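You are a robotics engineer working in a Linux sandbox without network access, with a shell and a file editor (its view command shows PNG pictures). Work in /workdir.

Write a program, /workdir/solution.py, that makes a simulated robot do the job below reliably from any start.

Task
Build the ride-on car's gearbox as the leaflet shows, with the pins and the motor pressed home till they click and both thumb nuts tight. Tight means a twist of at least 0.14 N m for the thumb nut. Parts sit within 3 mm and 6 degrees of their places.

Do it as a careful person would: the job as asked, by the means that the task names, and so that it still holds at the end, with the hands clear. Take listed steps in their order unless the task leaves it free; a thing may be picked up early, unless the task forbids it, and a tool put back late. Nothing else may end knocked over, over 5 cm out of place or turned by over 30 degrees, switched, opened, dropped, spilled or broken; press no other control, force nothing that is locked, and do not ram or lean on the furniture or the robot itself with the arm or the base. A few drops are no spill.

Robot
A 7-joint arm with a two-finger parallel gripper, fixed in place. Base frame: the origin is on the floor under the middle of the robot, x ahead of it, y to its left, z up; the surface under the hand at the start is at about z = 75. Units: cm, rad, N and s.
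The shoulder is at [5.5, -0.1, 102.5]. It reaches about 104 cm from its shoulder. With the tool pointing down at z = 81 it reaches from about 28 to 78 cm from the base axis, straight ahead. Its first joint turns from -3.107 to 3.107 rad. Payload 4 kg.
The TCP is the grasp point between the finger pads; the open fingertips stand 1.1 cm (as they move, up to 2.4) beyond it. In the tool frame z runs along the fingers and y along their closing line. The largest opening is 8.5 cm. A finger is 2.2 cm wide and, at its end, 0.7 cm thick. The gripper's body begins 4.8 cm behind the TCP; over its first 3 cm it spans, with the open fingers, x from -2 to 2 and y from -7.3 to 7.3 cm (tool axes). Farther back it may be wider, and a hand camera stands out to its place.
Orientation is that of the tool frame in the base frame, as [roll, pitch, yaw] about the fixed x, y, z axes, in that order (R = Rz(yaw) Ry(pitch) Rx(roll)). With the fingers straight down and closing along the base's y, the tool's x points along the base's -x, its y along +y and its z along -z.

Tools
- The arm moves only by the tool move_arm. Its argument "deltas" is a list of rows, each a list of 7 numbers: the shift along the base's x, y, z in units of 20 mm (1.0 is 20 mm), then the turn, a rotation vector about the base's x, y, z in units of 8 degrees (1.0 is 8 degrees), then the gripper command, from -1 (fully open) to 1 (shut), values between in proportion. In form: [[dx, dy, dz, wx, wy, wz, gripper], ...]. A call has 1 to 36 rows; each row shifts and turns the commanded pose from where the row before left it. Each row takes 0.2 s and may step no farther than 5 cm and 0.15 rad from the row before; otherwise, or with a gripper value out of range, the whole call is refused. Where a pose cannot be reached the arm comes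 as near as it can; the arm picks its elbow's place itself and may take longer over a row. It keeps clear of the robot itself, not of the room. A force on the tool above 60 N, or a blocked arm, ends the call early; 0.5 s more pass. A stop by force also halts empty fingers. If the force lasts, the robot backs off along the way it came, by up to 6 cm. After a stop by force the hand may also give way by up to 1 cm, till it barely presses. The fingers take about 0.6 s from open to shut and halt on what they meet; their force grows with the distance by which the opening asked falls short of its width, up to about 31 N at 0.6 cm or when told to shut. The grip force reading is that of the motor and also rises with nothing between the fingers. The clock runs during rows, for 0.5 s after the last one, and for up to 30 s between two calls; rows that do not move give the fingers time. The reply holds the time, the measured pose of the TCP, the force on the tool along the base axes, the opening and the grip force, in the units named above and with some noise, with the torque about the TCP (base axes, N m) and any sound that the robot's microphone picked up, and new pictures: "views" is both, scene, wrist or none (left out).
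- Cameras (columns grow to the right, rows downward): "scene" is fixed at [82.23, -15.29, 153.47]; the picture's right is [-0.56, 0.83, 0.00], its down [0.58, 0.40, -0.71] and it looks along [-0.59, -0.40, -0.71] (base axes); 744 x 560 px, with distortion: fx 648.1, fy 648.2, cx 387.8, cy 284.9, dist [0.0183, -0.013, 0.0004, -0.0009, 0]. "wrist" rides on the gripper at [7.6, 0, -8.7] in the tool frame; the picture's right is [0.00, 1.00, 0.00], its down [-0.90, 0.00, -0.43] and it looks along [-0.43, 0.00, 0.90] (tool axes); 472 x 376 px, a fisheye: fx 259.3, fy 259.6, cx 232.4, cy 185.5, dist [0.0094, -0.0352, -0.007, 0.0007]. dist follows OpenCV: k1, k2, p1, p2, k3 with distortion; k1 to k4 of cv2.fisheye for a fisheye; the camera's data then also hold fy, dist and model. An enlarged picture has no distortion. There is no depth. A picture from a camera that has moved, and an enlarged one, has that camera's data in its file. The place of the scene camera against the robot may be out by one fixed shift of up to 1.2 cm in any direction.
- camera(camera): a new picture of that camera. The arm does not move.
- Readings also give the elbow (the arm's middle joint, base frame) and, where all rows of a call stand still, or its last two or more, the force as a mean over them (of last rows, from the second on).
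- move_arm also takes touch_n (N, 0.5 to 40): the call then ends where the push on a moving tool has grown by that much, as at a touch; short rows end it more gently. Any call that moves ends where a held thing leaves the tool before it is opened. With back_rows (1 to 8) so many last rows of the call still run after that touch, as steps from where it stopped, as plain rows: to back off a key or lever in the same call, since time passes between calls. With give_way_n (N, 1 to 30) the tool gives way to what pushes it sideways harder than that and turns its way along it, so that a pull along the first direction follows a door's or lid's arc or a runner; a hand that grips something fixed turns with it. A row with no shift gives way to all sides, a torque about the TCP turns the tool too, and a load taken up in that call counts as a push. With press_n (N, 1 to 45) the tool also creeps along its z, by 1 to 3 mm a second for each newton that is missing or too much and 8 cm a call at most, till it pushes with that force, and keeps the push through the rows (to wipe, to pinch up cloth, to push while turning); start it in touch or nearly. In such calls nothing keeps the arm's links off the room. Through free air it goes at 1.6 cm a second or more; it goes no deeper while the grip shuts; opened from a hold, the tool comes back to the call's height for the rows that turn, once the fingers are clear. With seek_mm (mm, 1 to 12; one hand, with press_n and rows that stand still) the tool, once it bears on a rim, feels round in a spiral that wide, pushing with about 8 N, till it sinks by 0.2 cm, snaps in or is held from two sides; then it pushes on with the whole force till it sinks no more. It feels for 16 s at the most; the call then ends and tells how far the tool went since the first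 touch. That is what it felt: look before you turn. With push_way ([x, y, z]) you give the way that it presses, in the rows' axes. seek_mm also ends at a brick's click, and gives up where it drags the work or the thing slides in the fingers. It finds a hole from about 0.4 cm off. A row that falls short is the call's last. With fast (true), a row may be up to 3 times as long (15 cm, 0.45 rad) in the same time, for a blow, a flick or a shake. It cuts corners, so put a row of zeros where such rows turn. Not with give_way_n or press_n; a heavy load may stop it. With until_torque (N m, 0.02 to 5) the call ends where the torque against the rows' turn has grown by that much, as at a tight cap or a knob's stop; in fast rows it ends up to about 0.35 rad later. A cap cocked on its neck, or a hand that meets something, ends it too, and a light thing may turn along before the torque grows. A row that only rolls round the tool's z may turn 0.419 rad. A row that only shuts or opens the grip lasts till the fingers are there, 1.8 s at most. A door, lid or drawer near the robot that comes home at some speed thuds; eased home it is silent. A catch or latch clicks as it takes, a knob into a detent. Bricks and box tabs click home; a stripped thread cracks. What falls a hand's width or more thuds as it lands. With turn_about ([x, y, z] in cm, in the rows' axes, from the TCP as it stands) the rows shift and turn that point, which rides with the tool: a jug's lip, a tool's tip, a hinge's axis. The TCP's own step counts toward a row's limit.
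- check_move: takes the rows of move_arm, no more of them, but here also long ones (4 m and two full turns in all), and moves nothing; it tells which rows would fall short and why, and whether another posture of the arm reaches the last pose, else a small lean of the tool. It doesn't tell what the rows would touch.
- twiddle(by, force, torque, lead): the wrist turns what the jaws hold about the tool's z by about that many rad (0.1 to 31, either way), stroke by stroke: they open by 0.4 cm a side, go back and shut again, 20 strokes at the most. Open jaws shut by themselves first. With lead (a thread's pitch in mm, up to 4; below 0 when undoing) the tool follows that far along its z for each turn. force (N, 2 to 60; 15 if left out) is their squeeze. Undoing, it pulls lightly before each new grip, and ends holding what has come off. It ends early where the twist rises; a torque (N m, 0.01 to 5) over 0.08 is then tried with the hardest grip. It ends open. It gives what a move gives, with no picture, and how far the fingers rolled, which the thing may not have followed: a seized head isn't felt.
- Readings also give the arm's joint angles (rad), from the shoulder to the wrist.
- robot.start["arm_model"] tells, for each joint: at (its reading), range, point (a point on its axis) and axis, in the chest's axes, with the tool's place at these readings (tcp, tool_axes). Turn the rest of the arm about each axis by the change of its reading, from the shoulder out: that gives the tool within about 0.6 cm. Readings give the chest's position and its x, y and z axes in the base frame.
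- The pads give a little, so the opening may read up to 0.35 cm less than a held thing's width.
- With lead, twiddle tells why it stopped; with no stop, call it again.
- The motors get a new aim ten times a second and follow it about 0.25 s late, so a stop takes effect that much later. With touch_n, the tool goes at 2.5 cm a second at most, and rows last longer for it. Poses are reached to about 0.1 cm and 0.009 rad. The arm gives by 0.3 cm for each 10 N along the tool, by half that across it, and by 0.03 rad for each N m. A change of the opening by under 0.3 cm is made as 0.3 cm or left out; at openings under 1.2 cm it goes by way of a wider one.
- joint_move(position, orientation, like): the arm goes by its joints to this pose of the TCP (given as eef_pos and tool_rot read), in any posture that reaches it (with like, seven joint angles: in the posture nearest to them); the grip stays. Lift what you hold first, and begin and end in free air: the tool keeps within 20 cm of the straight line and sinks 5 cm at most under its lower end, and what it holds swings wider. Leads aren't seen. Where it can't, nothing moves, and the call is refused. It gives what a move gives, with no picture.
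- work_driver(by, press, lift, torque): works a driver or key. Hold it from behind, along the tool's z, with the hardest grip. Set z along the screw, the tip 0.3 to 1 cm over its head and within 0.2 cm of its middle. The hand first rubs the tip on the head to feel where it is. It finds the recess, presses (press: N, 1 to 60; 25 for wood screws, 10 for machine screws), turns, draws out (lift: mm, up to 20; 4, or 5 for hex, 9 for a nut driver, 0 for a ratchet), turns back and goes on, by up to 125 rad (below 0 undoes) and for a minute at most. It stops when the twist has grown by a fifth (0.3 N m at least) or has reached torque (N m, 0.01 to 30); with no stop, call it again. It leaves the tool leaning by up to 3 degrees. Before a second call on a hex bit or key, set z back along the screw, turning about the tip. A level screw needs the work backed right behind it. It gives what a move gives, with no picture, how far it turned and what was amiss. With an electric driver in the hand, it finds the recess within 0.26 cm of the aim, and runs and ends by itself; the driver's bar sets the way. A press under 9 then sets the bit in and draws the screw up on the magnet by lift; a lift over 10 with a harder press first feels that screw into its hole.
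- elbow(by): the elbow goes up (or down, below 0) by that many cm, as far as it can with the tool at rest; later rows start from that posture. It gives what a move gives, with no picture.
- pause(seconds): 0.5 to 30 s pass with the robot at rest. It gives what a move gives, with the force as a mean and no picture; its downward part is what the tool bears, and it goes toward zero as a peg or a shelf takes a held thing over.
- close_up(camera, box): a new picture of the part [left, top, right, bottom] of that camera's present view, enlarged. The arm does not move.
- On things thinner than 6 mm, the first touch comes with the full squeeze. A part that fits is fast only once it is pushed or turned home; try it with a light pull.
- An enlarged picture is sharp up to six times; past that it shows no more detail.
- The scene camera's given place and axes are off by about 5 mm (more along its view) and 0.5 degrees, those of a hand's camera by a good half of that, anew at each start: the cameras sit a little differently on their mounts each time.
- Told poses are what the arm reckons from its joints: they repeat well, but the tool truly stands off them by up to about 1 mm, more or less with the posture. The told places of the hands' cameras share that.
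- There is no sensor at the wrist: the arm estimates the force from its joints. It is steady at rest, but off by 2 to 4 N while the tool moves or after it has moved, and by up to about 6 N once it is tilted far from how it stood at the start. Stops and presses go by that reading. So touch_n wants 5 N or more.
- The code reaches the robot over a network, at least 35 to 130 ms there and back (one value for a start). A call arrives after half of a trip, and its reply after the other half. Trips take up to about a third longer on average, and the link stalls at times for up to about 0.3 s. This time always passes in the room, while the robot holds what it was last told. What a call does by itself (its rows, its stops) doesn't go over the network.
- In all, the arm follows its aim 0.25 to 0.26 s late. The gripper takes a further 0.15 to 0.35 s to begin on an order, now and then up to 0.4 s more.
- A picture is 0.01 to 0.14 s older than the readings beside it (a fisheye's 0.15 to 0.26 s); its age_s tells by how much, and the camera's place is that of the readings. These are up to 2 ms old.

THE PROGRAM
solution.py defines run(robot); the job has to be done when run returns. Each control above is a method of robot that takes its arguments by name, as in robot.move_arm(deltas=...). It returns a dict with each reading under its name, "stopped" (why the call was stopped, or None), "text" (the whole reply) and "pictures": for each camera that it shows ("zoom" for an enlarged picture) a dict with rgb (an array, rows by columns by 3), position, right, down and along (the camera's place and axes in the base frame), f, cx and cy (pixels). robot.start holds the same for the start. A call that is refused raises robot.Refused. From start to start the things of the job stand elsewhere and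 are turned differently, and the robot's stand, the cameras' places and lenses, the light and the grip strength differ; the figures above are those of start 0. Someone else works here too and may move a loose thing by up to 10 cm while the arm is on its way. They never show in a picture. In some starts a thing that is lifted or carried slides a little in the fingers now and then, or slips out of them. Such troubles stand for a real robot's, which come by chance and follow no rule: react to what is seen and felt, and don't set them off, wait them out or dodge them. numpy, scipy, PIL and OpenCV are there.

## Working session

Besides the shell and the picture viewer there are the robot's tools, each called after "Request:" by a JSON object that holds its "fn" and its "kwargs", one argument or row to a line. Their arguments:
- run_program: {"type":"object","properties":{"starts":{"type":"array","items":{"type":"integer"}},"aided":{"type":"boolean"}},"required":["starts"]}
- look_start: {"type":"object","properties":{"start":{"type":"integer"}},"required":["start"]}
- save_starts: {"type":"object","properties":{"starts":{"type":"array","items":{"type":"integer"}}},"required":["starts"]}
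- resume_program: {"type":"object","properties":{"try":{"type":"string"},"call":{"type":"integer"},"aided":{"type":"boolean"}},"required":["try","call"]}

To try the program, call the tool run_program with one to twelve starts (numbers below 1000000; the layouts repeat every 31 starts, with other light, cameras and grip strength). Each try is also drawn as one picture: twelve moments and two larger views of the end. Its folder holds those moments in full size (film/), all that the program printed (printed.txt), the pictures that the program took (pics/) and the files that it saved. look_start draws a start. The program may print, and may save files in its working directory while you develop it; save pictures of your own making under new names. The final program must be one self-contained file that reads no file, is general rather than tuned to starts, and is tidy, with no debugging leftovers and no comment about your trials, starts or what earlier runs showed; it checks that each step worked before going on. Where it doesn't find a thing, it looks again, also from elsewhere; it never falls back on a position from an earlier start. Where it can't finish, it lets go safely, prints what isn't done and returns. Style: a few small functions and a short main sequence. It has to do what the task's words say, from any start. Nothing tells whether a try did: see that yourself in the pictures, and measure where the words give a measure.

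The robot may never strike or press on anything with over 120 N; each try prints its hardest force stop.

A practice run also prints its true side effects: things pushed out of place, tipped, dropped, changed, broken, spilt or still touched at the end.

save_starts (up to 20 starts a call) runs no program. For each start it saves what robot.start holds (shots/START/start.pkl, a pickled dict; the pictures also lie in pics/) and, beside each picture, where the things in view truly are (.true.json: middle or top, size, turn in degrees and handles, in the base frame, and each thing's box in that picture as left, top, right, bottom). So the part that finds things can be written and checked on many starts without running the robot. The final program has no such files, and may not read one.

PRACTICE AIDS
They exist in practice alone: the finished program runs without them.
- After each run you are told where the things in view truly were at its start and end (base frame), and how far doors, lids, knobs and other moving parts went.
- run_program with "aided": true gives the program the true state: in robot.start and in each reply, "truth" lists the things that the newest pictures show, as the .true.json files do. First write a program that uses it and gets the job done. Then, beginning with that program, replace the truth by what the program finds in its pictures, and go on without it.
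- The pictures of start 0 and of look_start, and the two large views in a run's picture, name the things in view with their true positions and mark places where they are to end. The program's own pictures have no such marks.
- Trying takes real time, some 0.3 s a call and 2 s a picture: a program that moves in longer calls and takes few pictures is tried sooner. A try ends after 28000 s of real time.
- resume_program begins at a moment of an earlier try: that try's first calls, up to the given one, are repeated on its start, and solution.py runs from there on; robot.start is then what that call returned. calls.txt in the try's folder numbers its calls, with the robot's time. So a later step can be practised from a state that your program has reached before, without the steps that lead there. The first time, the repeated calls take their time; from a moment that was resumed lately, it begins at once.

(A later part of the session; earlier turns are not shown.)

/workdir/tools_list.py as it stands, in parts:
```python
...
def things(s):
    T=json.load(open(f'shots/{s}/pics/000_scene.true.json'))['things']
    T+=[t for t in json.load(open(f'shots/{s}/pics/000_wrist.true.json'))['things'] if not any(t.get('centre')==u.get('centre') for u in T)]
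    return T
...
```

```bash
cd /workdir; ls; ls dev runs; cat tools_list.py; cat dev/lib0.py
```

```text
dev
pics
runs
shots
solution.py
start0
tools_list.py
dev:
e1.py
e2.py
e3.py
e4.py
e5.py
e6.py
g_case.py
g_cover.py
g_cover2.py
g_fix.py
g_parts.py
geo.py
he14.pkl
lib0.py
mont.py

runs:
002_start1
004_start0
005_start0
006_start13
006_start14
006_start19
006_start8
007_start14
008_start14
009_start14
010_start0
010_start14
import json,pickle,numpy as np,sys
def things(s):
    T=json.load(open(f'shots/{s}/pics/000_scene.true.json'))['things']
    T+=[t for t in json.load(open(f'shots/{s}/pics/000_wrist.true.json'))['things'] if not any(t.get('centre')==u.get('centre') for u in T)]
    return T
def frame(T):
    P=[t for t in T if 'pin' in t['name']]
    a=np.radians(P[0]['yaw']);R=np.array([[np.cos(a),-np.sin(a)],[np.sin(a),np.cos(a)]])
    c=np.mean([p['centre'][:2] for p in P],0)-R@[-21.2,-6.2]
    return c,a,R
if __name__=='__main__':
  for s in map(int,sys.argv[1:]):
    d=pickle.load(open(f'shots/{s}/start.pkl','rb'))
    T=things(s);c,a,R=frame(T)
    sh=np.array(d['arm_model']['point'][0][:2])
    o=[]
    for t in T:
        if 'yaw' not in t or any(k in t['name'] for k in('board','case','plant')): continue
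        p=R.T@(np.array(t['centre'][:2])-c); r=np.linalg.norm(t['centre'][:2]-sh)
        if t['tilt']>3 or r>68 or r<32 or t['centre'][2]<76.9 or 'leaf' in t['name']:
            o.append('%s(%.1f,%.1f,%.1f) t%d r%d'%(t['name'].replace('gearbox ','').replace(' gear','').replace('thumb ','').replace('drive ','').replace('steel ',''),*p,t['centre'][2],t['tilt'],r))
    print(s,sh,np.round(c,1),round(np.degrees(a)),'base@',np.round(R.T@(sh-c)),'|','; '.join(o))
import numpy as np, time, pickle, os
from scipy.spatial.transform import Rotation as Rot
def rz(a): return Rot.from_rotvec([0,0,a]).as_matrix()
def down(az,tilt=0.0,roll=0.0):
    "tool x toward azimuth az; tilt about tool y"
    return rz(az)@np.diag([1.,-1,-1])@Rot.from_rotvec([0,tilt,0]).as_matrix()@Rot.from_rotvec([roll,0,0]).as_matrix()
class Arm:
    def __init__(s,robot):
        s.r=robot; s.last=robot.start; s.sync(); s.g=-1.0 if robot.start['grip_width']>8 else 1.0
    def sync(s):
        s.p=np.array(s.last['eef_pos'],float); s.R=Rot.from_euler('xyz',s.last['tool_rot']).as_matrix()
    def go(s,p=None,R=None,g=None,step=4.0,hold=0,tag='',**kw):
        s.sync()
        p=s.p if p is None else np.array(p,float); R=s.R if R is None else R
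        if g is not None: s.g=g
        w=Rot.from_matrix(R@s.R.T).as_rotvec(); d=p-s.p
        n=int(max(1,np.ceil(np.linalg.norm(d)/step),np.ceil(np.linalg.norm(w)/0.14)))
        rows=[[*(d/n/2),*(w/n/np.radians(8)),s.g]]*n+[[0]*6+[s.g]]*hold
        t=time.time()
        for i in range(0,len(rows),36):
            s.last=s.r.move_arm(deltas=[list(map(float,x)) for x in rows[i:i+36]],**kw)
        s.show(tag,p,R)
        return s.last
    def rows(s,rows,tag='',**kw):
        s.last=s.r.move_arm(deltas=[[float(x) for x in r] for r in rows],**kw); s.show(tag); return s.last
    def show(s,tag,p=None,R=None):
        s.sync(); L=s.last
        e='' if p is None else 'err %s %.4f'%(np.round(s.p-p,2),Rot.from_matrix(R@s.R.T).magnitude())
        ex=[l for l in L['text'].split('\n') if not l.startswith(("joints allow",'clock','eef_pos','tool_rot','force:','wrist_torque','grip_width','grasp_force','joint ang','elbow','chest'))]
        print(tag,'t',L['clock'],L['eef_pos'],e,'F',L['force'],'T',L['wrist_torque'],'w',L['grip_width'],L['grasp_force'],[e[:70] for e in ex])
    def zoom(s,pt,half):
        import cv2
        s.sync(); W=s.r.start['pictures']['wrist'] if 'wrist' in s.r.start.get('pictures',{}) else dict(f=259.3,cx=232.4,cy=185.5)
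        C=s.p+s.R@[7.6,0,-8.7]; A=s.R@np.array([[0,1,0],[-.9027,0,-.4303],[-.4303,0,.9027]]).T
        q=A.T@(np.array(pt)-C); th=np.arctan2(np.hypot(q[0],q[1]),q[2]); u=q[:2]/np.hypot(q[0],q[1])*th*W['f']+[W['cx'],W['cy']]
        h=half/np.linalg.norm(q)*W['f']
        box=[int(max(0,u[0]-h)),int(max(0,u[1]-h)),int(min(472,u[0]+h)),int(min(376,u[1]+h))]
        r=s.r.close_up(camera='wrist',box=box); print('  zoom',box,r['text'][:40],r['pictures']['zoom']['rgb'].shape); return r
    def look(s,pt,az,tilt,dist,halves):
        R=down(az,tilt); a=R@[-.4303,0,.9027]; C=np.array(pt)-a*dist
        s.go(C-R@[7.6,0,-8.7],R,hold=1,tag='look')
        for h in halves: s.zoom(pt,h)
def wrap(a): return (a+np.pi)%(2*np.pi)-np.pi
S=np.array([6.,0,102.5])
def azim(p): return np.arctan2(p[1]-S[1],p[0]-S[0])
def split(p,R):
    z=R[:,2]; ax=np.cross([0,0,-1.],z); n=np.linalg.norm(ax)
    sw=ax/n*np.arctan2(n,-z[2]) if n>1e-9 else np.zeros(3)
    x=Rot.from_rotvec(-sw).as_matrix()@R[:,0]
    return sw,wrap(np.arctan2(x[1],x[0])-azim(p))
def travel(s,p,R,tag='',hold=1,**kw):
    s.sync(); p=np.array(p,float)
    s0,t0=split(s.p,s.R); s1,t1=split(p,R); a0=azim(s.p); a1=a0+wrap(azim(p)-a0)
    n=int(max(1,np.ceil(np.linalg.norm(p-s.p)/4),np.ceil((abs(t1+a1-t0-a0)+np.linalg.norm(s1-s0))/0.14)))
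    rows=[];P,Q=s.p,s.R;p0=s.p
    for i in range(1,n+1):
        u=i/n; P1=p0+(p-p0)*u; Q1=Rot.from_rotvec(s0+(s1-s0)*u).as_matrix()@down(a0+t0+(a1+t1-a0-t0)*u)
        rows.append([*(P1-P)/2,*Rot.from_matrix(Q1@Q.T).as_rotvec()/np.radians(8),s.g]);P,Q=P1,Q1
    rows+=[[0]*6+[s.g]]*hold
    for i in range(0,len(rows),36): s.last=s.r.move_arm(deltas=[list(map(float,x)) for x in rows[i:i+36]],**kw)
    s.show(tag,p,R)
Arm.travel=travel
def look(s,pt,az,tilt,dist,halves):
    R=down(az,tilt); a=R@[-.4303,0,.9027]; C=np.array(pt)-a*dist
    s.travel(C-R@[7.6,0,-8.7],R,tag='look')
    for h in halves: s.zoom(pt,h)
Arm.look=look
def szoom(s,pt,half):
    W=s.scene; q=np.array([W['right'],W['down'],W['along']])@(np.array(pt)-W['position']); u=q[:2]/q[2]*W['f']+[W['cx'],W['cy']]; h=half/q[2]*W['f']
    try: return s.r.close_up(camera='scene',box=[int(max(0,u[0]-h)),int(max(0,u[1]-h)),int(min(744,u[0]+h)),int(min(560,u[1]+h))])
    except s.r.Refused as e: print(e)
Arm.szoom=szoom
def truth(r,name): return [t for t in r['truth'] if name in t['name']]
def tip(w): return np.sqrt(5.712**2-(w/2-.49)**2)-3.27
def G(w): return 1-2*w/8.5
BOSS=np.array([(-4.7,0,1.06),(-.740,1.061,1.06),(1.8,-.717,2.0),(4.337,.466,2.93)])
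def C14(x,y,z): return np.array([31.87-x,-45.5-y,76.4+z])

def fine(s,p,R,tag='fine',n=4):
    for i in range(n):
        s.go(p,R,tag=tag,hold=1)
        if np.linalg.norm((s.p-p)[:2])<.025: break
Arm.fine=fine
```

```bash
cd /workdir; cat dev/geo.py; cat dev/mont.py; cat dev/g_fix.py; cat dev/e6.py
```

```text
import numpy as np, cv2, json, glob
from scipy.spatial.transform import Rotation as Rot
from scipy.optimize import least_squares
from PIL import Image
def pose(R=np.eye(3),p=(0,0,0)):
    T=np.eye(4);T[:3,:3]=R;T[:3,3]=p;return T
def twist(v): return pose(Rot.from_rotvec(v[3:6]).as_matrix(),v[:3])
def app(T,P): return P@T[:3,:3].T+T[:3,3]
inv=np.linalg.inv
class View:
    def __init__(s,fn):
        j=json.load(open(fn[:-4]+'.json')); s.fn=fn
        s.rgb=np.array(Image.open(fn).convert('RGB'))
        s.told=pose(Rot.from_matrix(np.c_[j['right'],j['down'],j['along']]).as_matrix(),j['position']); s.f=j['f']; s.c=np.array([j['cx'],j['cy']])
        s.im=cv2.GaussianBlur(np.log(s.rgb.astype(np.float32)+20),(0,0),1.0)
    def proj(s,P,cam):
        q=app(inv(cam),P); return q[:,:2]/q[:,2:]*s.f+s.c
    def ray(s,u,cam):
        d=cam[:3,:3]@np.r_[(np.array(u)-s.c)/s.f,1]; return cam[:3,3],d/np.linalg.norm(d)
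def load(run,nums): return [View(glob.glob(f'/workdir/runs/{run}*/pics/{n:03d}_zoom.png')[0]) for n in nums]
def tri(rays):
    A=sum(np.eye(3)-np.outer(d,d) for o,d in rays); b=sum((np.eye(3)-np.outer(d,d))@o for o,d in rays); return np.linalg.solve(A,b)
def search(v,u,n,L):
    k=np.arange(-L-1,L+1.01,0.5); t=np.c_[-n[:,1],n[:,0]]
    prof=0
    for a in (-1.5,0,1.5):
        xy=(u[:,None]+k[None,:,None]*n[:,None]+a*t[:,None]).astype(np.float32)
        prof=prof+cv2.remap(v.im,xy[...,0],xy[...,1],cv2.INTER_CUBIC,borderMode=cv2.BORDER_REPLICATE)/3
    g=np.linalg.norm(prof[:,2:]-prof[:,:-2],axis=2); k=k[1:-1]
    pk=(g[:,1:-1]>=g[:,2:])&(g[:,1:-1]>g[:,:-2]); sc=np.where(pk,np.sqrt(g[:,1:-1])*np.exp(-.5*(k[1:-1]/L)**2),0)
    i=sc.argmax(1)+1; r=np.arange(len(u)); a,b,c=g[r,i-1],g[r,i],g[r,i+1]
    off=k[i]+0.25*(a-c)/np.minimum(a-2*b+c,-1e-9)
    ok=(sc.max(1)>0)&(b>0.015)&(u.min(1)>2)&(u[:,0]<v.rgb.shape[1]-3)&(u[:,1]<v.rgb.shape[0]-3)
    return off,ok,b
def ring(cx,cy,ax,ay,r,z,n=48):
    a=(np.arange(n)+.5)*2*np.pi/n; c,s=np.cos(a),np.sin(a)
    P=np.c_[cx+ax*np.sign(c)+r*c,cy+ay*np.sign(s)+r*s,0*a+z]; T=np.c_[-s,c,0*a]
    if r==0: P=P[:0];T=T[:0]
    l=np.linspace(-.9,.9,16);o=np.ones(16)
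    for sg in(-1,1):
        if ax or ay:
          if ax: P=np.r_[P,np.c_[cx+ax*l,(cy+sg*(ay+r))*o,z*o]];T=np.r_[T,np.c_[o,0*o,0*o]]
          if ay: P=np.r_[P,np.c_[(cx+sg*(ax+r))*o,cy+ay*l,z*o]];T=np.r_[T,np.c_[0*o,o,0*o]]
    return P,T
def sides(cx,cy,r,z0,z1,eye,n=12):
    d=eye[:2]-[cx,cy]; b=np.arctan2(d[1],d[0]); h=np.arccos(min(1,r/np.hypot(*d))); z=z0+(z1-z0)*np.linspace(.1,.9,n)
    P=np.concatenate([np.c_[cx+r*np.cos(b+s*h)+0*z,cy+r*np.sin(b+s*h)+0*z,z] for s in(-1,1)]); return P,np.tile([0,0,1.],(len(P),1))
def sdf(solids,P):
    out=np.full(P.shape[:-1],1e9)
    for cx,cy,ax,ay,r,z0,z1 in solids:
        qx,qy=abs(P[...,0]-cx)-ax,abs(P[...,1]-cy)-ay
        d=np.hypot(np.maximum(qx,0),np.maximum(qy,0))+np.minimum(np.maximum(qx,qy),0)-r
        out=np.minimum(out,np.maximum(d,np.maximum(z0-P[...,2],P[...,2]-z1)))
    return out
def visible(solids,P,eye):
    d=eye-P; d/=np.linalg.norm(d,axis=1,keepdims=True)
    return sdf(solids,P[:,None]+d[:,None]*np.geomspace(.08,10,40)[None,:,None]).min(1)>-0.012
def solve(model,x0,free,views,Ls=(8,5,3,2,2),prior=None,draw=None):
    "model(x,i,view)->(cam,T,fn(eye)->(curves,solids))"
    x=dict(x0)
    def pts(x,i,v):
        cam,T,fn=model(x,i,v); eye=app(inv(T),cam[:3,3]); cur,sol=fn(eye)
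        return cam,T,np.concatenate([c[0] for c in cur]),np.concatenate([c[1] for c in cur]),sol,eye
    for L in Ls:
        obs=[]
        for i,v in enumerate(views):
            cam,T,P,Tn,sol,eye=pts(x,i,v); u=v.proj(app(T,P),cam); t=v.proj(app(T,P+.01*Tn),cam)-u; t/=np.linalg.norm(t,axis=1,keepdims=True)+1e-12; n=np.c_[t[:,1],-t[:,0]]
            off,ok,g=search(v,u,n,L); vis=visible(sol,P,eye); ok&=vis; obs.append((ok,(u+off[:,None]*n)[ok],n[ok],u[vis]))
        def res(y):
            xx={**x,**dict(zip(free,y))}; r=[]
            for i,v in enumerate(views):
                cam,T,P,*_=pts(xx,i,v); ok,tg,n,_=obs[i]; r.append(((v.proj(app(T,P[ok]),cam)-tg)*n).sum(1))
            r.append([(xx[k]-x0[k])*(prior or {}).get(k,.3) for k in free])
            return np.concatenate(r)
        o=least_squares(res,[x[k] for k in free],loss='cauchy',f_scale=L/4,max_nfev=8,x_scale='jac'); x.update(zip(free,o.x))
    print('median',np.median(abs(o.fun)),len(o.fun)); print({k:round(float(x[k]),3 if not k[0]=='r' else 4) for k in free})
    if draw:
        ims=[]
        for v,ob in zip(views,obs):
            im=v.rgb.copy()
            for p in ob[3]: cv2.circle(im,tuple(np.round(p*16).astype(int)),10,(255,0,255),-1,cv2.LINE_AA,4)
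            ims.append(im)
        from mont import mont; mont([ims[i] for i in draw],'/tmp/v.png',3)
    return x
import sys,glob
from PIL import Image, ImageDraw
def mont(files,out,cols=3,size=None):
    ims=[Image.open(f).convert('RGB') if isinstance(f,str) else Image.fromarray(f) for f in files]
    if size: ims=[i.resize((size,int(i.height*size/i.width)),Image.LANCZOS) for i in ims]
    w=max(i.width for i in ims);h=max(i.height for i in ims)
    W=Image.new('RGB',(w*min(cols,len(ims)),h*((len(ims)+cols-1)//cols)))
    for k,i in enumerate(ims):
        if isinstance(files[k],str): ImageDraw.Draw(i).text((3,3),files[k].split('/')[-1][:-4],fill=(255,255,0))
        W.paste(i,(w*(k%cols),h*(k//cols)))
    W.save(out)
if __name__=='__main__':
    run=sys.argv[1]; cols=int(sys.argv[2]); size=int(sys.argv[3]) or None
    d=sorted(glob.glob(f'/workdir/runs/{run}*'))[0]
    fs=[]
    for n in sys.argv[4:]: fs+=sorted(glob.glob(f'{d}/pics/{int(n):03d}_*.png'))
    mont(fs,'/tmp/v.png',cols,size)
from geo import *
import sys,pickle; sys.path.insert(0,'..')
from tools_list import things,frame
V=load('004',[1,6,9,10]); T=twist([31.86,-55.5,76.4,0,0,np.pi])
def on(v,u,z,cam):
    o,d=v.ray(u,cam); return app(inv(T),o+d*(76.4+z-o[2])/d[2]).round(2)
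kn=[(1,(333,69),(2.4,3.1,7.1)),(1,(418,231),(-1.6,-3.1,7.1)),(1,(285,374),(-4.7,0,1.15)),(1,(437,150),(4.337,.466,3.05)),(2,(476,70),(-16.1,-6.2,5.2)),(2,(226,355),(-26.3,-6.2,5.2)),(3,(262,145),(28.07,12.1,2.0)),(3,(517,387),(18.17,-10.4,2.6))]
o=least_squares(lambda y:np.r_[np.concatenate([V[i].proj(app(T,np.array([p])),V[i].told@twist(y))[0]-u for i,u,p in kn]),y[:3],y[3:]*50],np.zeros(6)); print(o.x,o.fun.round(1)); cam=V[0].told@twist(o.x)
print('rack holes',[on(V[2],(486,146),z,cam) for z in(1.2,1.4,1.6)])
print('rack corners top',[on(V[2],u,1.4,cam) for u in((542,138),(186,432),(246,480))],'bottom',on(V[2],(252,507),0,cam))
print('stand top',[on(V[3],(91,336),z,cam) for z in(2.4,2.8)],'bottom front',on(V[3],(102,399),0,cam),'edge',on(V[3],(56,340),2.8,cam))
print('pegs',[(on(V[3],a,0,cam),on(V[3],b,1.5,cam)) for a,b in(((220,315),(220,297)),((320,214),(321,197)),((527,313),(529,294)),((439,417),(440,399)))])
print('clamps',[on(V[1],u,1.0,cam) for u in((187,482),(425,438),(502,349),(575,265),(460,422),(419,467))],on(V[1],(418,492),0,cam))
print('board',[on(V[3],u,0,cam) for u in((278,121),(693,293))])
print('leaflet bottom',[on(V[0],u,-1.4,cam) for u in((337,556),(620,299))],'top',[on(V[0],u,25.1,cam) for u in((126,227),(484,12))])
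# colours
from collections import defaultdict
D=defaultdict(list)
for s in range(20):
    d=pickle.load(open(f'../shots/{s}/start.pkl','rb')); TT=things(s); c,a,R=frame(TT); B=twist([*c,76.4,0,0,a])
    for cn,p in d['pictures'].items():
        def col(P):
            q=(P-p['position'])@np.array([p['right'],p['down'],p['along']]).T; u=q[:,:2]/q[:,2:]
            if cn=='wrist': r=np.linalg.norm(u,axis=1,keepdims=True); th=np.arctan(r); k=p['dist']; u=u/r*th*(1+k[0]*th**2+k[1]*th**4+k[2]*th**6)
            u=np.round(u*p['f']+[p['cx'],p['cy']]).astype(int); h,w=p['rgb'].shape[:2]; ok=(u[:,0]>0)&(u[:,0]<w)&(u[:,1]>0)&(u[:,1]<(h if cn=='scene' else 230))&(q[:,2]>0)
            if ok.mean()<.2: return None
            x=np.log(p['rgb'][u[ok,1],u[ok,0]]+8.); return np.median(np.c_[x[:,0]-x[:,1],x[:,2]-x[:,1],x.mean(1)],0)
        g=np.random.rand(600,3)*[60,24,0]-[30,12,0]; w=col(app(B,g))
        if w is None: continue
        D[cn,'board'].append(w)
        for n,P in (('case',g*[.2,.2,1]+[0,0,.5]),('olive',g*[.2,.1,1]+[-38,-5,-1.4]),('brown',g*[.1,.3,1]+[42,0,-1.4])):
            x=col(app(B,P))
            if x is not None: D[cn,n].append(x-w)
        for t in TT:
            n=t['name']
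            if not(n.endswith('gear') or 'nut' in n or 'cover' in n or 'motor' in n) or t['tilt']>5: continue
            P=np.array(t['centre'])+np.random.uniform(-1,1,(60,3))*np.array([1,1,0])*t['size'][1]*.28+[0,0,2.9 if 'motor' in n else 1.2 if 'cover' in n else .2]
            x=col(P)
            if x is not None: D[cn,n].append(x-w)
for k in sorted(D,key=lambda k:k[::-1]): x=np.array(D[k]); print(k,len(x),np.median(x,0).round(2),np.percentile(x,8,0).round(2),np.percentile(x,92,0).round(2))
import sys
def ident(a):
    R=down(-np.pi/2); a.travel([31,-50,95],R)
    def seq(name,steps):
        out=[];p0=a.p.copy();c=np.zeros(3)
        for d in steps:
            a.last=a.r.move_arm(deltas=[[*(float(x)/2 for x in d),0,0,0,-1]]); a.sync(); c+=d; out.append(np.round((a.p-p0-c)*100).astype(int).tolist())
        print(name,out)
    t=np.array([.85,.527,0]); r=np.array([.527,-.85,0]); z=np.array([0,0,-.15])
    seq('tang',[t*.03]*6+[-t*.03]*6+[t*.03]*4)
    seq('rad',[r*.03]*6+[-r*.03]*6+[r*.03]*4)
    seq('z',[z]*6+[-z]*4+[z]*4)
    seq('tang+z',[z+t*.03]*5+[z-t*.03]*5+[z+t*.03]*4)
    seq('rad+z',[z+r*.03]*5+[z-r*.03]*5+[z+r*.03]*4)
    seq('tiny',[t*.002]*4+[-t*.002]*4+[z*.01]*4)
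    seq('big',[z*-10,z*10]*4)
def down_to(a,p,R,h):
    a.go(p+[0,0,h],R)
    for u in (.6,.35,.15,0):
        a.sync(); d=p+[0,0,h*u]-a.p; d[:2]*=.6; a.rows([[*d/2,0,0,0,a.g]],tag='app %s'%np.round(a.p-p,2))
def run(robot):
    sys.stdout=open('log.txt','w')
    a=Arm(robot); a.scene=robot.start['pictures']['scene']
    if a.p[0]<20:
        ident(a); sys.stdout.flush(); return
    R=down(-np.pi/2)
    for i,px in enumerate((-16.1,-19.5,-22.9,-26.3)):
        a.g=G(1.8); top=C14(px,-6.2,5.2); gz=tip(.5)-2.2
        a.travel(top+[0,0,gz+5],R); a.go(top+[0,0,gz],hold=1)
        a.go(g=1,hold=2); a.go(top+[0,0,gz+6])
        b=C14(*BOSS[i]); L=5.2+gz
        a.travel(b+[0,0,L+8],R); down_to(a,b+[0,0,L+.15],R,1.2)
        z=C14(0,0,.3+L)[2]
        a.rows([[0]*6+[1]]*3,press_n=15,seek_mm=1.5,tag='seek'); print('left',a.p[2]-z)
        a.go(g=G(1.8),hold=2,tag='open'); a.go(a.p+[0,0,7])
    for i,(n,xy,H,hub,W) in enumerate((('output',(3.979,-57.593),2.0,1.05,.8),('blue',(33.37,-34.906),2.6,.65,1.7),('orange',(-.321,-43.285),2.6,.65,1.7),('green',(16.971,-57.402),2.4,.65,1.7))):
        o=np.array([*xy,76.4]); L=W+.12+tip(2*hub); a.g=G(2*hub+1.2); R=down(-np.pi/2+1)
        a.travel(o+[0,0,L+9],R); down_to(a,o+[0,0,L],R,1)
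        a.go(g=1,hold=2,tag='shut '+n); a.go(o+[0,0,L+9],hold=1)
        b=C14(*BOSS[i]); t=C14(*BOSS[i][:2],5.5)
        a.travel(t+[0,0,L+4],R); down_to(a,t+[0,0,L+.15],R,1.2)
        a.go(b+[0,0,L-.3],step=.3,touch_n=7,tag='touch'); print('left',a.p[2]-b[2]-L)
        for k in range(6):
            if a.p[2]-b[2]-L<.2: break
            a.rows([[0,0,-.1,0,0,.6,1],[0,0,0,0,0,.6,1]],tag='twist'); print('left',a.p[2]-b[2]-L)
        a.go(g=G(2*hub+.8),hold=2,tag='open'); a.go(a.p+[0,0,9])
    # cover
    yaw=-.1449; o=np.array([47.177,-59.302,76.4])+rz(yaw)@[-.5,0,0]; L=3.75+tip(1.1); a.g=G(2.6); R=down(yaw)
    a.travel(o+[0,0,L+9],R); down_to(a,o+[0,0,L],R,1); a.go(g=1,hold=2,tag='shut cover'); a.go(o+[0,0,L+10],hold=1,tag='lifted'); a.zoom(a.p-[0,0,3],9)
    R=down(-np.pi); b=C14(-.5,0,2.13)
    a.travel(b+[0,0,L+8],R); a.zoom(a.p-[0,0,3],9); down_to(a,b+[0,0,L+1.6],R,1.2); a.szoom(b,10)
    a.go(b+[0,0,L-.4],step=.3,touch_n=8,tag='touch cover'); print('left',a.p[2]-b[2]-L)
    a.go(g=G(2.4),hold=2,tag='open'); a.go(a.p+[0,0,9],views='wrist'); print(truth(a.last,'cover')); a.szoom(b,10)
    # nut 1
    o=np.array([34.58,-54.028,76.4]); L=.6+tip(2.16); R=down(0); a.g=G(3.2)
    a.travel(o+[0,0,L+12],R); down_to(a,o+[0,0,L],R,1); a.go(g=1,hold=2,tag='shut nut'); a.go(o+[0,0,L+10],hold=1,tag='lifted'); a.zoom(a.p-[0,0,2],2.5)
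    b=C14(-1.6,-3.1,7.1); a.travel(b+[0,0,L+3],R); down_to(a,b+[0,0,L+.15],R,1.2)
    a.go(b+[0,0,L-1.5],step=.2,touch_n=6,tag='touch nut'); print('below stud top',b[2]+L-a.p[2]); a.szoom(b,3)
    a.last=robot.twiddle(by=6.28,force=15,torque=.2,lead=1.0); print(a.last['text']); a.sync(); a.szoom(b,3)
    a.last=robot.camera(camera='scene'); print(truth(a.last,'nut'))
    sys.stdout.flush()
```

View /workdir/start0/pics/000_scene.png

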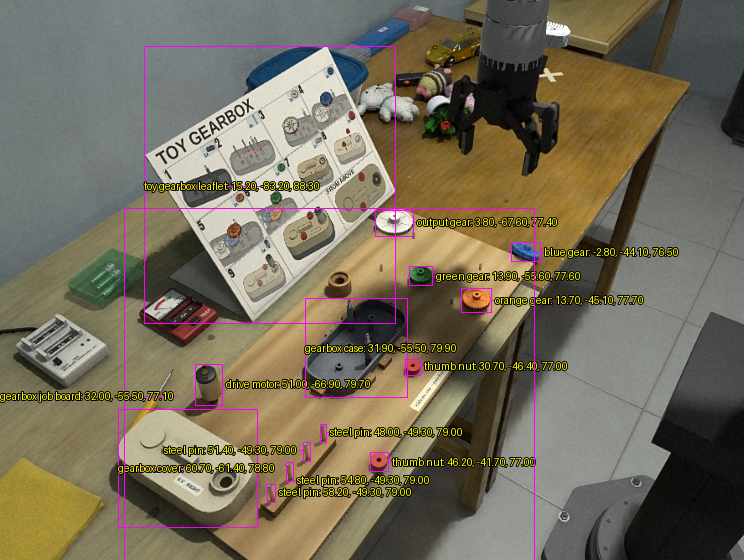

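```bash
cd /workdir; python3 - <<'E'
from tools_list import *
for t in things(14):
    if 'yaw' in t: print(t['name'],t['centre'],t['size'],t['yaw'],t['tilt'])
E
grep -v '^app\|^ *zoom' runs/010_start14/log.txt | cut -c1-230 | sed -n '1,200p' | grep -i 'seek\|left\|cover\|nut\|touch' | head -60; cat dev/g_parts.py | tail -30; cd dev; sed -i "s#f'shots/#f'/workdir/shots/#g" ../tools_list.py; python3 g_fix.py | tail -28
```

```text
output gear [4.0, -57.6, 77.4] [6.7, 6.7, 2.0] 93.0 0
blue gear [33.4, -34.9, 77.7] [4.9, 4.9, 2.6] 148.0 0
orange gear [-0.3, -43.3, 77.7] [4.3, 4.3, 2.6] 63.0 0
green gear [17.0, -57.4, 77.6] [3.7, 3.7, 2.4] -75.0 0
gearbox cover [47.2, -59.3, 78.8] [18.0, 8.8, 4.9] -9.0 0
steel pin [58.2, -39.3, 79.0] [0.5, 0.5, 5.2] 180.0 0
steel pin [54.8, -39.3, 79.0] [0.5, 0.5, 5.2] 180.0 0
steel pin [51.4, -39.3, 79.0] [0.5, 0.5, 5.2] 180.0 0
steel pin [48.0, -39.3, 79.0] [0.5, 0.5, 5.2] 180.0 0
thumb nut [63.8, -43.4, 77.0] [2.2, 2.2, 1.3] -102.0 0
thumb nut [34.6, -54.0, 77.0] [2.2, 2.2, 1.3] -15.0 0
drive motor [11.4, -37.9, 79.7] [2.8, 2.8, 6.7] 108.0 0
gearbox case [31.9, -45.5, 79.9] [18.0, 8.8, 7.1] 180.0 0
gearbox job board [32.0, -45.5, 77.1] [66.0, 28.0, 4.2] 180.0 0
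seek t 30.4 [36.63, -45.49, 82.24]  F [-1.6, 4.2, 6.2] T [-0.3, 0.29, 0.23] w 0.47 35.5 ['mean force: [0.14, 2.51, 6.45]', 'the tool went since the first touch: [0.03, -0.01, -0.89]']
left 0.1030442440824828
seek t 49.4 [32.65, -46.56, 82.12]  F [2.9, 1.7, -0.6] T [-0.4, 0.52, -0.08] w 0.47 35.1 ['mean force: [-0.52, 3.07, 6.71]', 'the tool went since the first touch: [0.03, -0.01, -0.62]', 'heard: snap', 'stopped in row 3: it sank an
left -0.01695575591750753
seek t 82.3 [30.05, -44.75, 84.01]  F [0.2, 3.3, 8.2] T [-0.3, 0.2, 0.09] w 0.47 35.8 ['mean force: [0.2, 2.32, 6.86]', 'the tool went since the first touch: [0.0, 0.02, -0.05]']
left 1.873044244082493
seek t 110.8 [27.57, -45.95, 82.18]  F [-0.2, 2.8, -0.2] T [-0.42, 0.05, 0.13] w 0.47 35.9 ['mean force: [-0.3, 2.79, 6.36]', 'the tool went since the first touch: [-0.03, 0.02, -0.67]', 'heard: snap', 'stopped in row 3: it sank a
left 0.04304424408249474
touch t 135.0 [36.57, -45.53, 80.89] err [ 0.   -0.03  0.4 ] 0.0000 F [0.2, 2.9, 0.9] T [-0.26, 0.02, 0.18] w 2.07 38.7 ['stopped in row 17: the force on the tool changed by as much as was ask']
left 0.0955172618786082
touch t 155.5 [32.63, -46.6, 84.27] err [ 0.02 -0.04  2.85] 0.0020 F [0.1, 3.2, -0.1] T [-0.4, 0.34, -0.12] w 0.0 28.3 ['stopped in row 10: the force on the tool changed by as much as was ask']
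left 2.5502413360983347
left 2.540241336098344
left 2.5102413360983427
left 2.4702413360983364
left 2.4602413360983455
left 2.4702413360983364
left 2.4602413360983455
touch t 183.2 [30.16, -44.75, 86.3] err [0.09 0.03 3.94] 0.0020 F [-0.5, 2.2, -0.7] T [-0.33, 0.02, 0.0] w 1.27 39.6 ['stopped in row 4: the force on the tool changed by as much as was aske']
left 3.640241336098338
left 3.620241336098342
left 3.570241336098345
left 3.5502413360983347
left 3.5102413360983427
left 3.5002413360983375
left 3.4502413360983404
touch t 211.8 [27.5, -46.01, 83.75] err [-0.03 -0.04  0.46] 0.0000 F [0.7, 1.8, 0.7] T [-0.39, 0.11, 0.09] w 1.27 38.4 ['stopped in row 11: the force on the tool changed by as much as was ask']
left 0.16024133609833413
shut cover t 224.2 [46.74, -59.28, 82.6] err [ 0.08 -0.05  0.03] 0.0020 F [1.1, 2.6, -0.1] T [-0.44, 0.49, 0.0] w 1.2 38.9 ['mean force: [1.23, 2.41, -0.44]']
touch cover t 238.3 [32.36, -45.52, 85.8] err [-0.01 -0.02  1.48] 0.0049 F [0.9, 3.1, -2.2] T [-0.63, 0.21, 0.1] w 1.2 38.9 ['stopped in row 5: the force on the tool changed by as much as was aske']
left 1.0783151347435105
[{'name': 'gearbox cover', 'centre': [31.8, -45.5, 81.8], 'size': [18.0, 8.8, 4.9], 'yaw': 179.0, 'tilt': 5, 'foot_top_z': [78.5, 85.1]}]
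shut nut t 253.0 [34.81, -54.46, 80.07] err [ 0.16 -0.17 -0.27] 0.0340 F [0.0, 2.2, 36.8] T [-0.03, 0.59, -0.14] w 0.0 31.3 ['mean force: [-1.18, 1.74, 38.65]']
lifted t 254.0 [34.83, -54.42, 80.07] err [ 0.25 -0.39 -9.34] 0.0028 F [-0.3, 2.8, 2.3] T [-0.46, -0.04, -0.07] w 0.0 31.0 ['stopped in row 1: the held thing left the tool; the commanded pose is ']
touch nut t 261.2 [33.55, -42.56, 87.32] err [ 0.08 -0.16  2.31] 0.0112 F [-0.8, 1.8, 1.1] T [-0.39, 0.04, 0.21] w 0.0 31.4 ['stopped in row 3: the force on the tool changed by as much as was aske']
[{'name': 'thumb nut', 'centre': [63.8, -43.4, 77.0], 'size': [2.2, 2.2, 1.3], 'yaw': -102.0, 'tilt': 0, 'foot_top_z': [76.4, 77.7]}, {'name': 'thumb nut', 'centre': [34.7, -54.2, 77.0], 'size': [2.2, 2.2, 1.3], 'yaw': -15.0, 'til
H=dict(orange=2.6,output=2.0,green=2.4,blue=2.6,nut=1.3)
# hand-eye from hole centres
pix={'orange':[(181,201),(181,270)],'output':[(179,198),(186,233)],'green':[(182,202),(180,266)],'blue':[(181,198),(180,268)],'nut':[(175,203),(180,241)]}
he='hx hy hz rx ry rz'.split()
def res(y):
    r=[]
    for k,ps in pix.items():
        for v,p in zip(V[k],ps): r+=list(v.proj(np.array([[*C[k],76.4+H[k]]]),v.told@twist(y))[0]-np.array(p)*472/380)
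    return np.r_[r,y[:3]*5,y[3:]*300]
o=least_squares(res,np.zeros(6)); print(o.x,o.fun.round(1))
x={k:v for k,v in zip(he,o.x)}
names=list(H); views=[v for k in names for v in V[k]]
for k in names: x.update({k+'X':C[k][0],k+'Y':C[k][1],k+'H':H[k],k+'hole':.3})
x.update(orangehub=.62,outputhub=1.0,greenhub=.62,bluehub=.62,nuthub=1.08,orangeW=1.8,greenW=1.6,blueW=1.8,outputW=.8,nutW=.3,orangerec=1.7,greenrec=1.4,bluerec=2.0,outputrec=2.88,nutrec=0)
def model(x,i,v):
    k=names[i//3]
    def fn(eye):
        c=[ring(0,0,0,0,x[k+'hole'],x[k+'H'],24),ring(0,0,0,0,x[k+'hub'],x[k+'H'],36),ring(0,0,0,0,x[k+'hub'],x[k+'W'],36),sides(0,0,x[k+'hub'],x[k+'W'],x[k+'H'],eye,5)]
        if k!='nut': c+=[ring(0,0,0,0,x[k+'rec'],x[k+'W'])]
        return c,[(0,0,0,0,x[k+'hub'],x[k+'W'],x[k+'H'])]
    return v.told@twist([x[k] for k in he]),twist([x[k+'X'],x[k+'Y'],76.4,0,0,0]),fn
x=solve(model,x,list(x),views,Ls=(8,5,3,2),draw=[0,1,4,7,10,13],prior={**{k+'H':100 for k in H}})
import pickle; pickle.dump(x,open('he14.pkl','wb'))
for k in names:
    v=V[k][0]; cam=v.told@twist([x[k] for k in he]); a=np.arange(1024)*2*np.pi/1024; out=[]
    for r in np.arange(1,3.5,.025):
        P=np.c_[x[k+'X']+r*np.cos(a),x[k+'Y']+r*np.sin(a),76.4+(x[k+'W'] if k!='nut' else 1.1)+0*a]; u=v.proj(P,cam).astype(np.float32)
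        im=cv2.remap(v.im,u[None,:,0],u[None,:,1],cv2.INTER_LINEAR)[0]; F=np.linalg.norm(np.fft.rfft(im,axis=0),axis=1)/512; out.append((r,F))
    n=np.argmax(sum(F for r,F in out)[15:100]*np.arange(15,100))+15
    print(k,n,[(round(float(r),3),round(float(F[n]),2)) for r,F in out if F[n]>.04])
rack holes [array([-16.05,  -6.15,   1.2 ]), array([-16.14,  -6.24,   1.4 ]), array([-16.23,  -6.33,   1.6 ])]
rack corners top [array([-15.05,  -7.4 ,   1.4 ]), array([-27.31,  -5.02,   1.4 ]), array([-27.42,  -7.21,   1.4 ])] bottom [-27.49  -7.23   0.  ]
stand top [array([ 9.08, 10.34,  2.4 ]), array([ 8.77, 10.07,  2.8 ])] bottom front [7.46 8.54 0.  ] edge [ 7.49 11.42  2.8 ]
pegs [(array([16.31,  7.01,  0.  ]), array([16.2 ,  6.91,  1.5 ])), (array([26.63,  7.01,  0.  ]), array([26.45,  6.87,  1.5 ])), (array([25.96, -7.06,  0.  ]), array([25.89, -7.06,  1.5 ])), (array([16.34, -7.02,  0.  ]), array([16.2 , -7.05,  1.5 ]))]
clamps [array([-9.57,  0.07,  1.  ]), array([-4.16, -4.98,  1.  ]), array([ 0.05, -4.98,  1.  ]), array([ 4.24, -4.99,  1.  ]), array([-3.05, -5.53,  1.  ]), array([-5.16, -5.47,  1.  ])] [-5.36 -5.54  0.  ]
board [array([32.57, 13.88,  0.  ]), array([ 32.59, -14.01,   0.  ])]
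leaflet bottom [array([-3.86, 18.43, -1.4 ]), array([38.12, 18.53, -1.4 ])] top [array([-4.18, 33.14, 25.1 ]), array([37.52, 33.11, 25.1 ])]
('scene', 'blue gear') 13 [-0.62  0.83 -0.13] [-0.66  0.77 -0.26] [-0.57  0.84  0.08]
('wrist', 'blue gear') 9 [-0.6   0.8  -0.12] [-0.63  0.76 -0.27] [-0.53  0.82  0.18]
('scene', 'board') 20 [ 0.17 -0.36  4.83] [ 0.13 -0.4   4.6 ] [ 0.22 -0.3   5.  ]
('wrist', 'board') 16 [ 0.17 -0.36  4.78] [ 0.13 -0.38  4.64] [ 0.2  -0.31  5.01]
('scene', 'brown') 20 [ 0.08 -0.41 -0.32] [ 0.05 -0.47 -0.72] [ 0.09 -0.21 -0.17]
('wrist', 'brown') 10 [ 0.08 -0.37 -0.25] [ 0.03 -0.46 -0.44] [ 0.09 -0.15  0.11]
('scene', 'case') 20 [-0.2   0.39 -0.17] [-0.21  0.37 -0.32] [-0.19  0.4  -0.06]
('wrist', 'case') 12 [-0.2   0.39 -0.23] [-0.22  0.38 -0.43] [-0.19  0.4  -0.03]
('scene', 'drive motor') 18 [-0.09  0.18 -0.47] [-0.14  0.01 -0.82] [-0.01  0.31  0.03]
('wrist', 'drive motor') 8 [-0.12  0.23 -0.73] [-0.14  0.15 -0.88] [-0.07  0.29 -0.18]
('scene', 'gearbox cover') 19 [-0.12  0.19  0.29] [-0.13  0.18  0.16] [-0.12  0.2   0.38]
('wrist', 'gearbox cover') 1 [-0.12  0.18  0.36] [-0.12  0.18  0.36] [-0.12  0.18  0.36]
('scene', 'green gear') 16 [-0.72 -0.19 -0.29] [-0.82 -0.23 -0.89] [-0.09 -0.07 -0.09]
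('wrist', 'green gear') 11 [-0.81 -0.21 -0.34] [-0.82 -0.24 -0.75] [-0.71 -0.14 -0.06]
('scene', 'olive') 15 [-0.09  0.06 -0.05] [-0.09  0.04 -0.22] [-0.08  0.07  0.03]
('scene', 'orange gear') 18 [ 0.36 -0.41 -0.2 ] [ 0.2  -0.53 -0.52] [ 0.41 -0.18  0.1 ]
('wrist', 'orange gear') 11 [ 0.37 -0.44 -0.21] [ 0.24 -0.51 -0.5 ] [ 0.42 -0.08  0.23]
('scene', 'output gear') 13 [-0.15  0.29  0.5 ] [-0.16  0.26 -0.  ] [-0.13  0.31  0.62]
('wrist', 'output gear') 5 [-0.15  0.29  0.59] [-0.17  0.27  0.19] [-0.14  0.3   0.74]
('scene', 'thumb nut') 34 [ 0.38  0.06 -0.35] [-0.08 -0.02 -0.92] [ 0.87  0.25 -0.01]
('wrist', 'thumb nut') 12 [ 0.82  0.2  -0.52] [ 0.62  0.16 -0.78] [ 0.92  0.25 -0.23]
```

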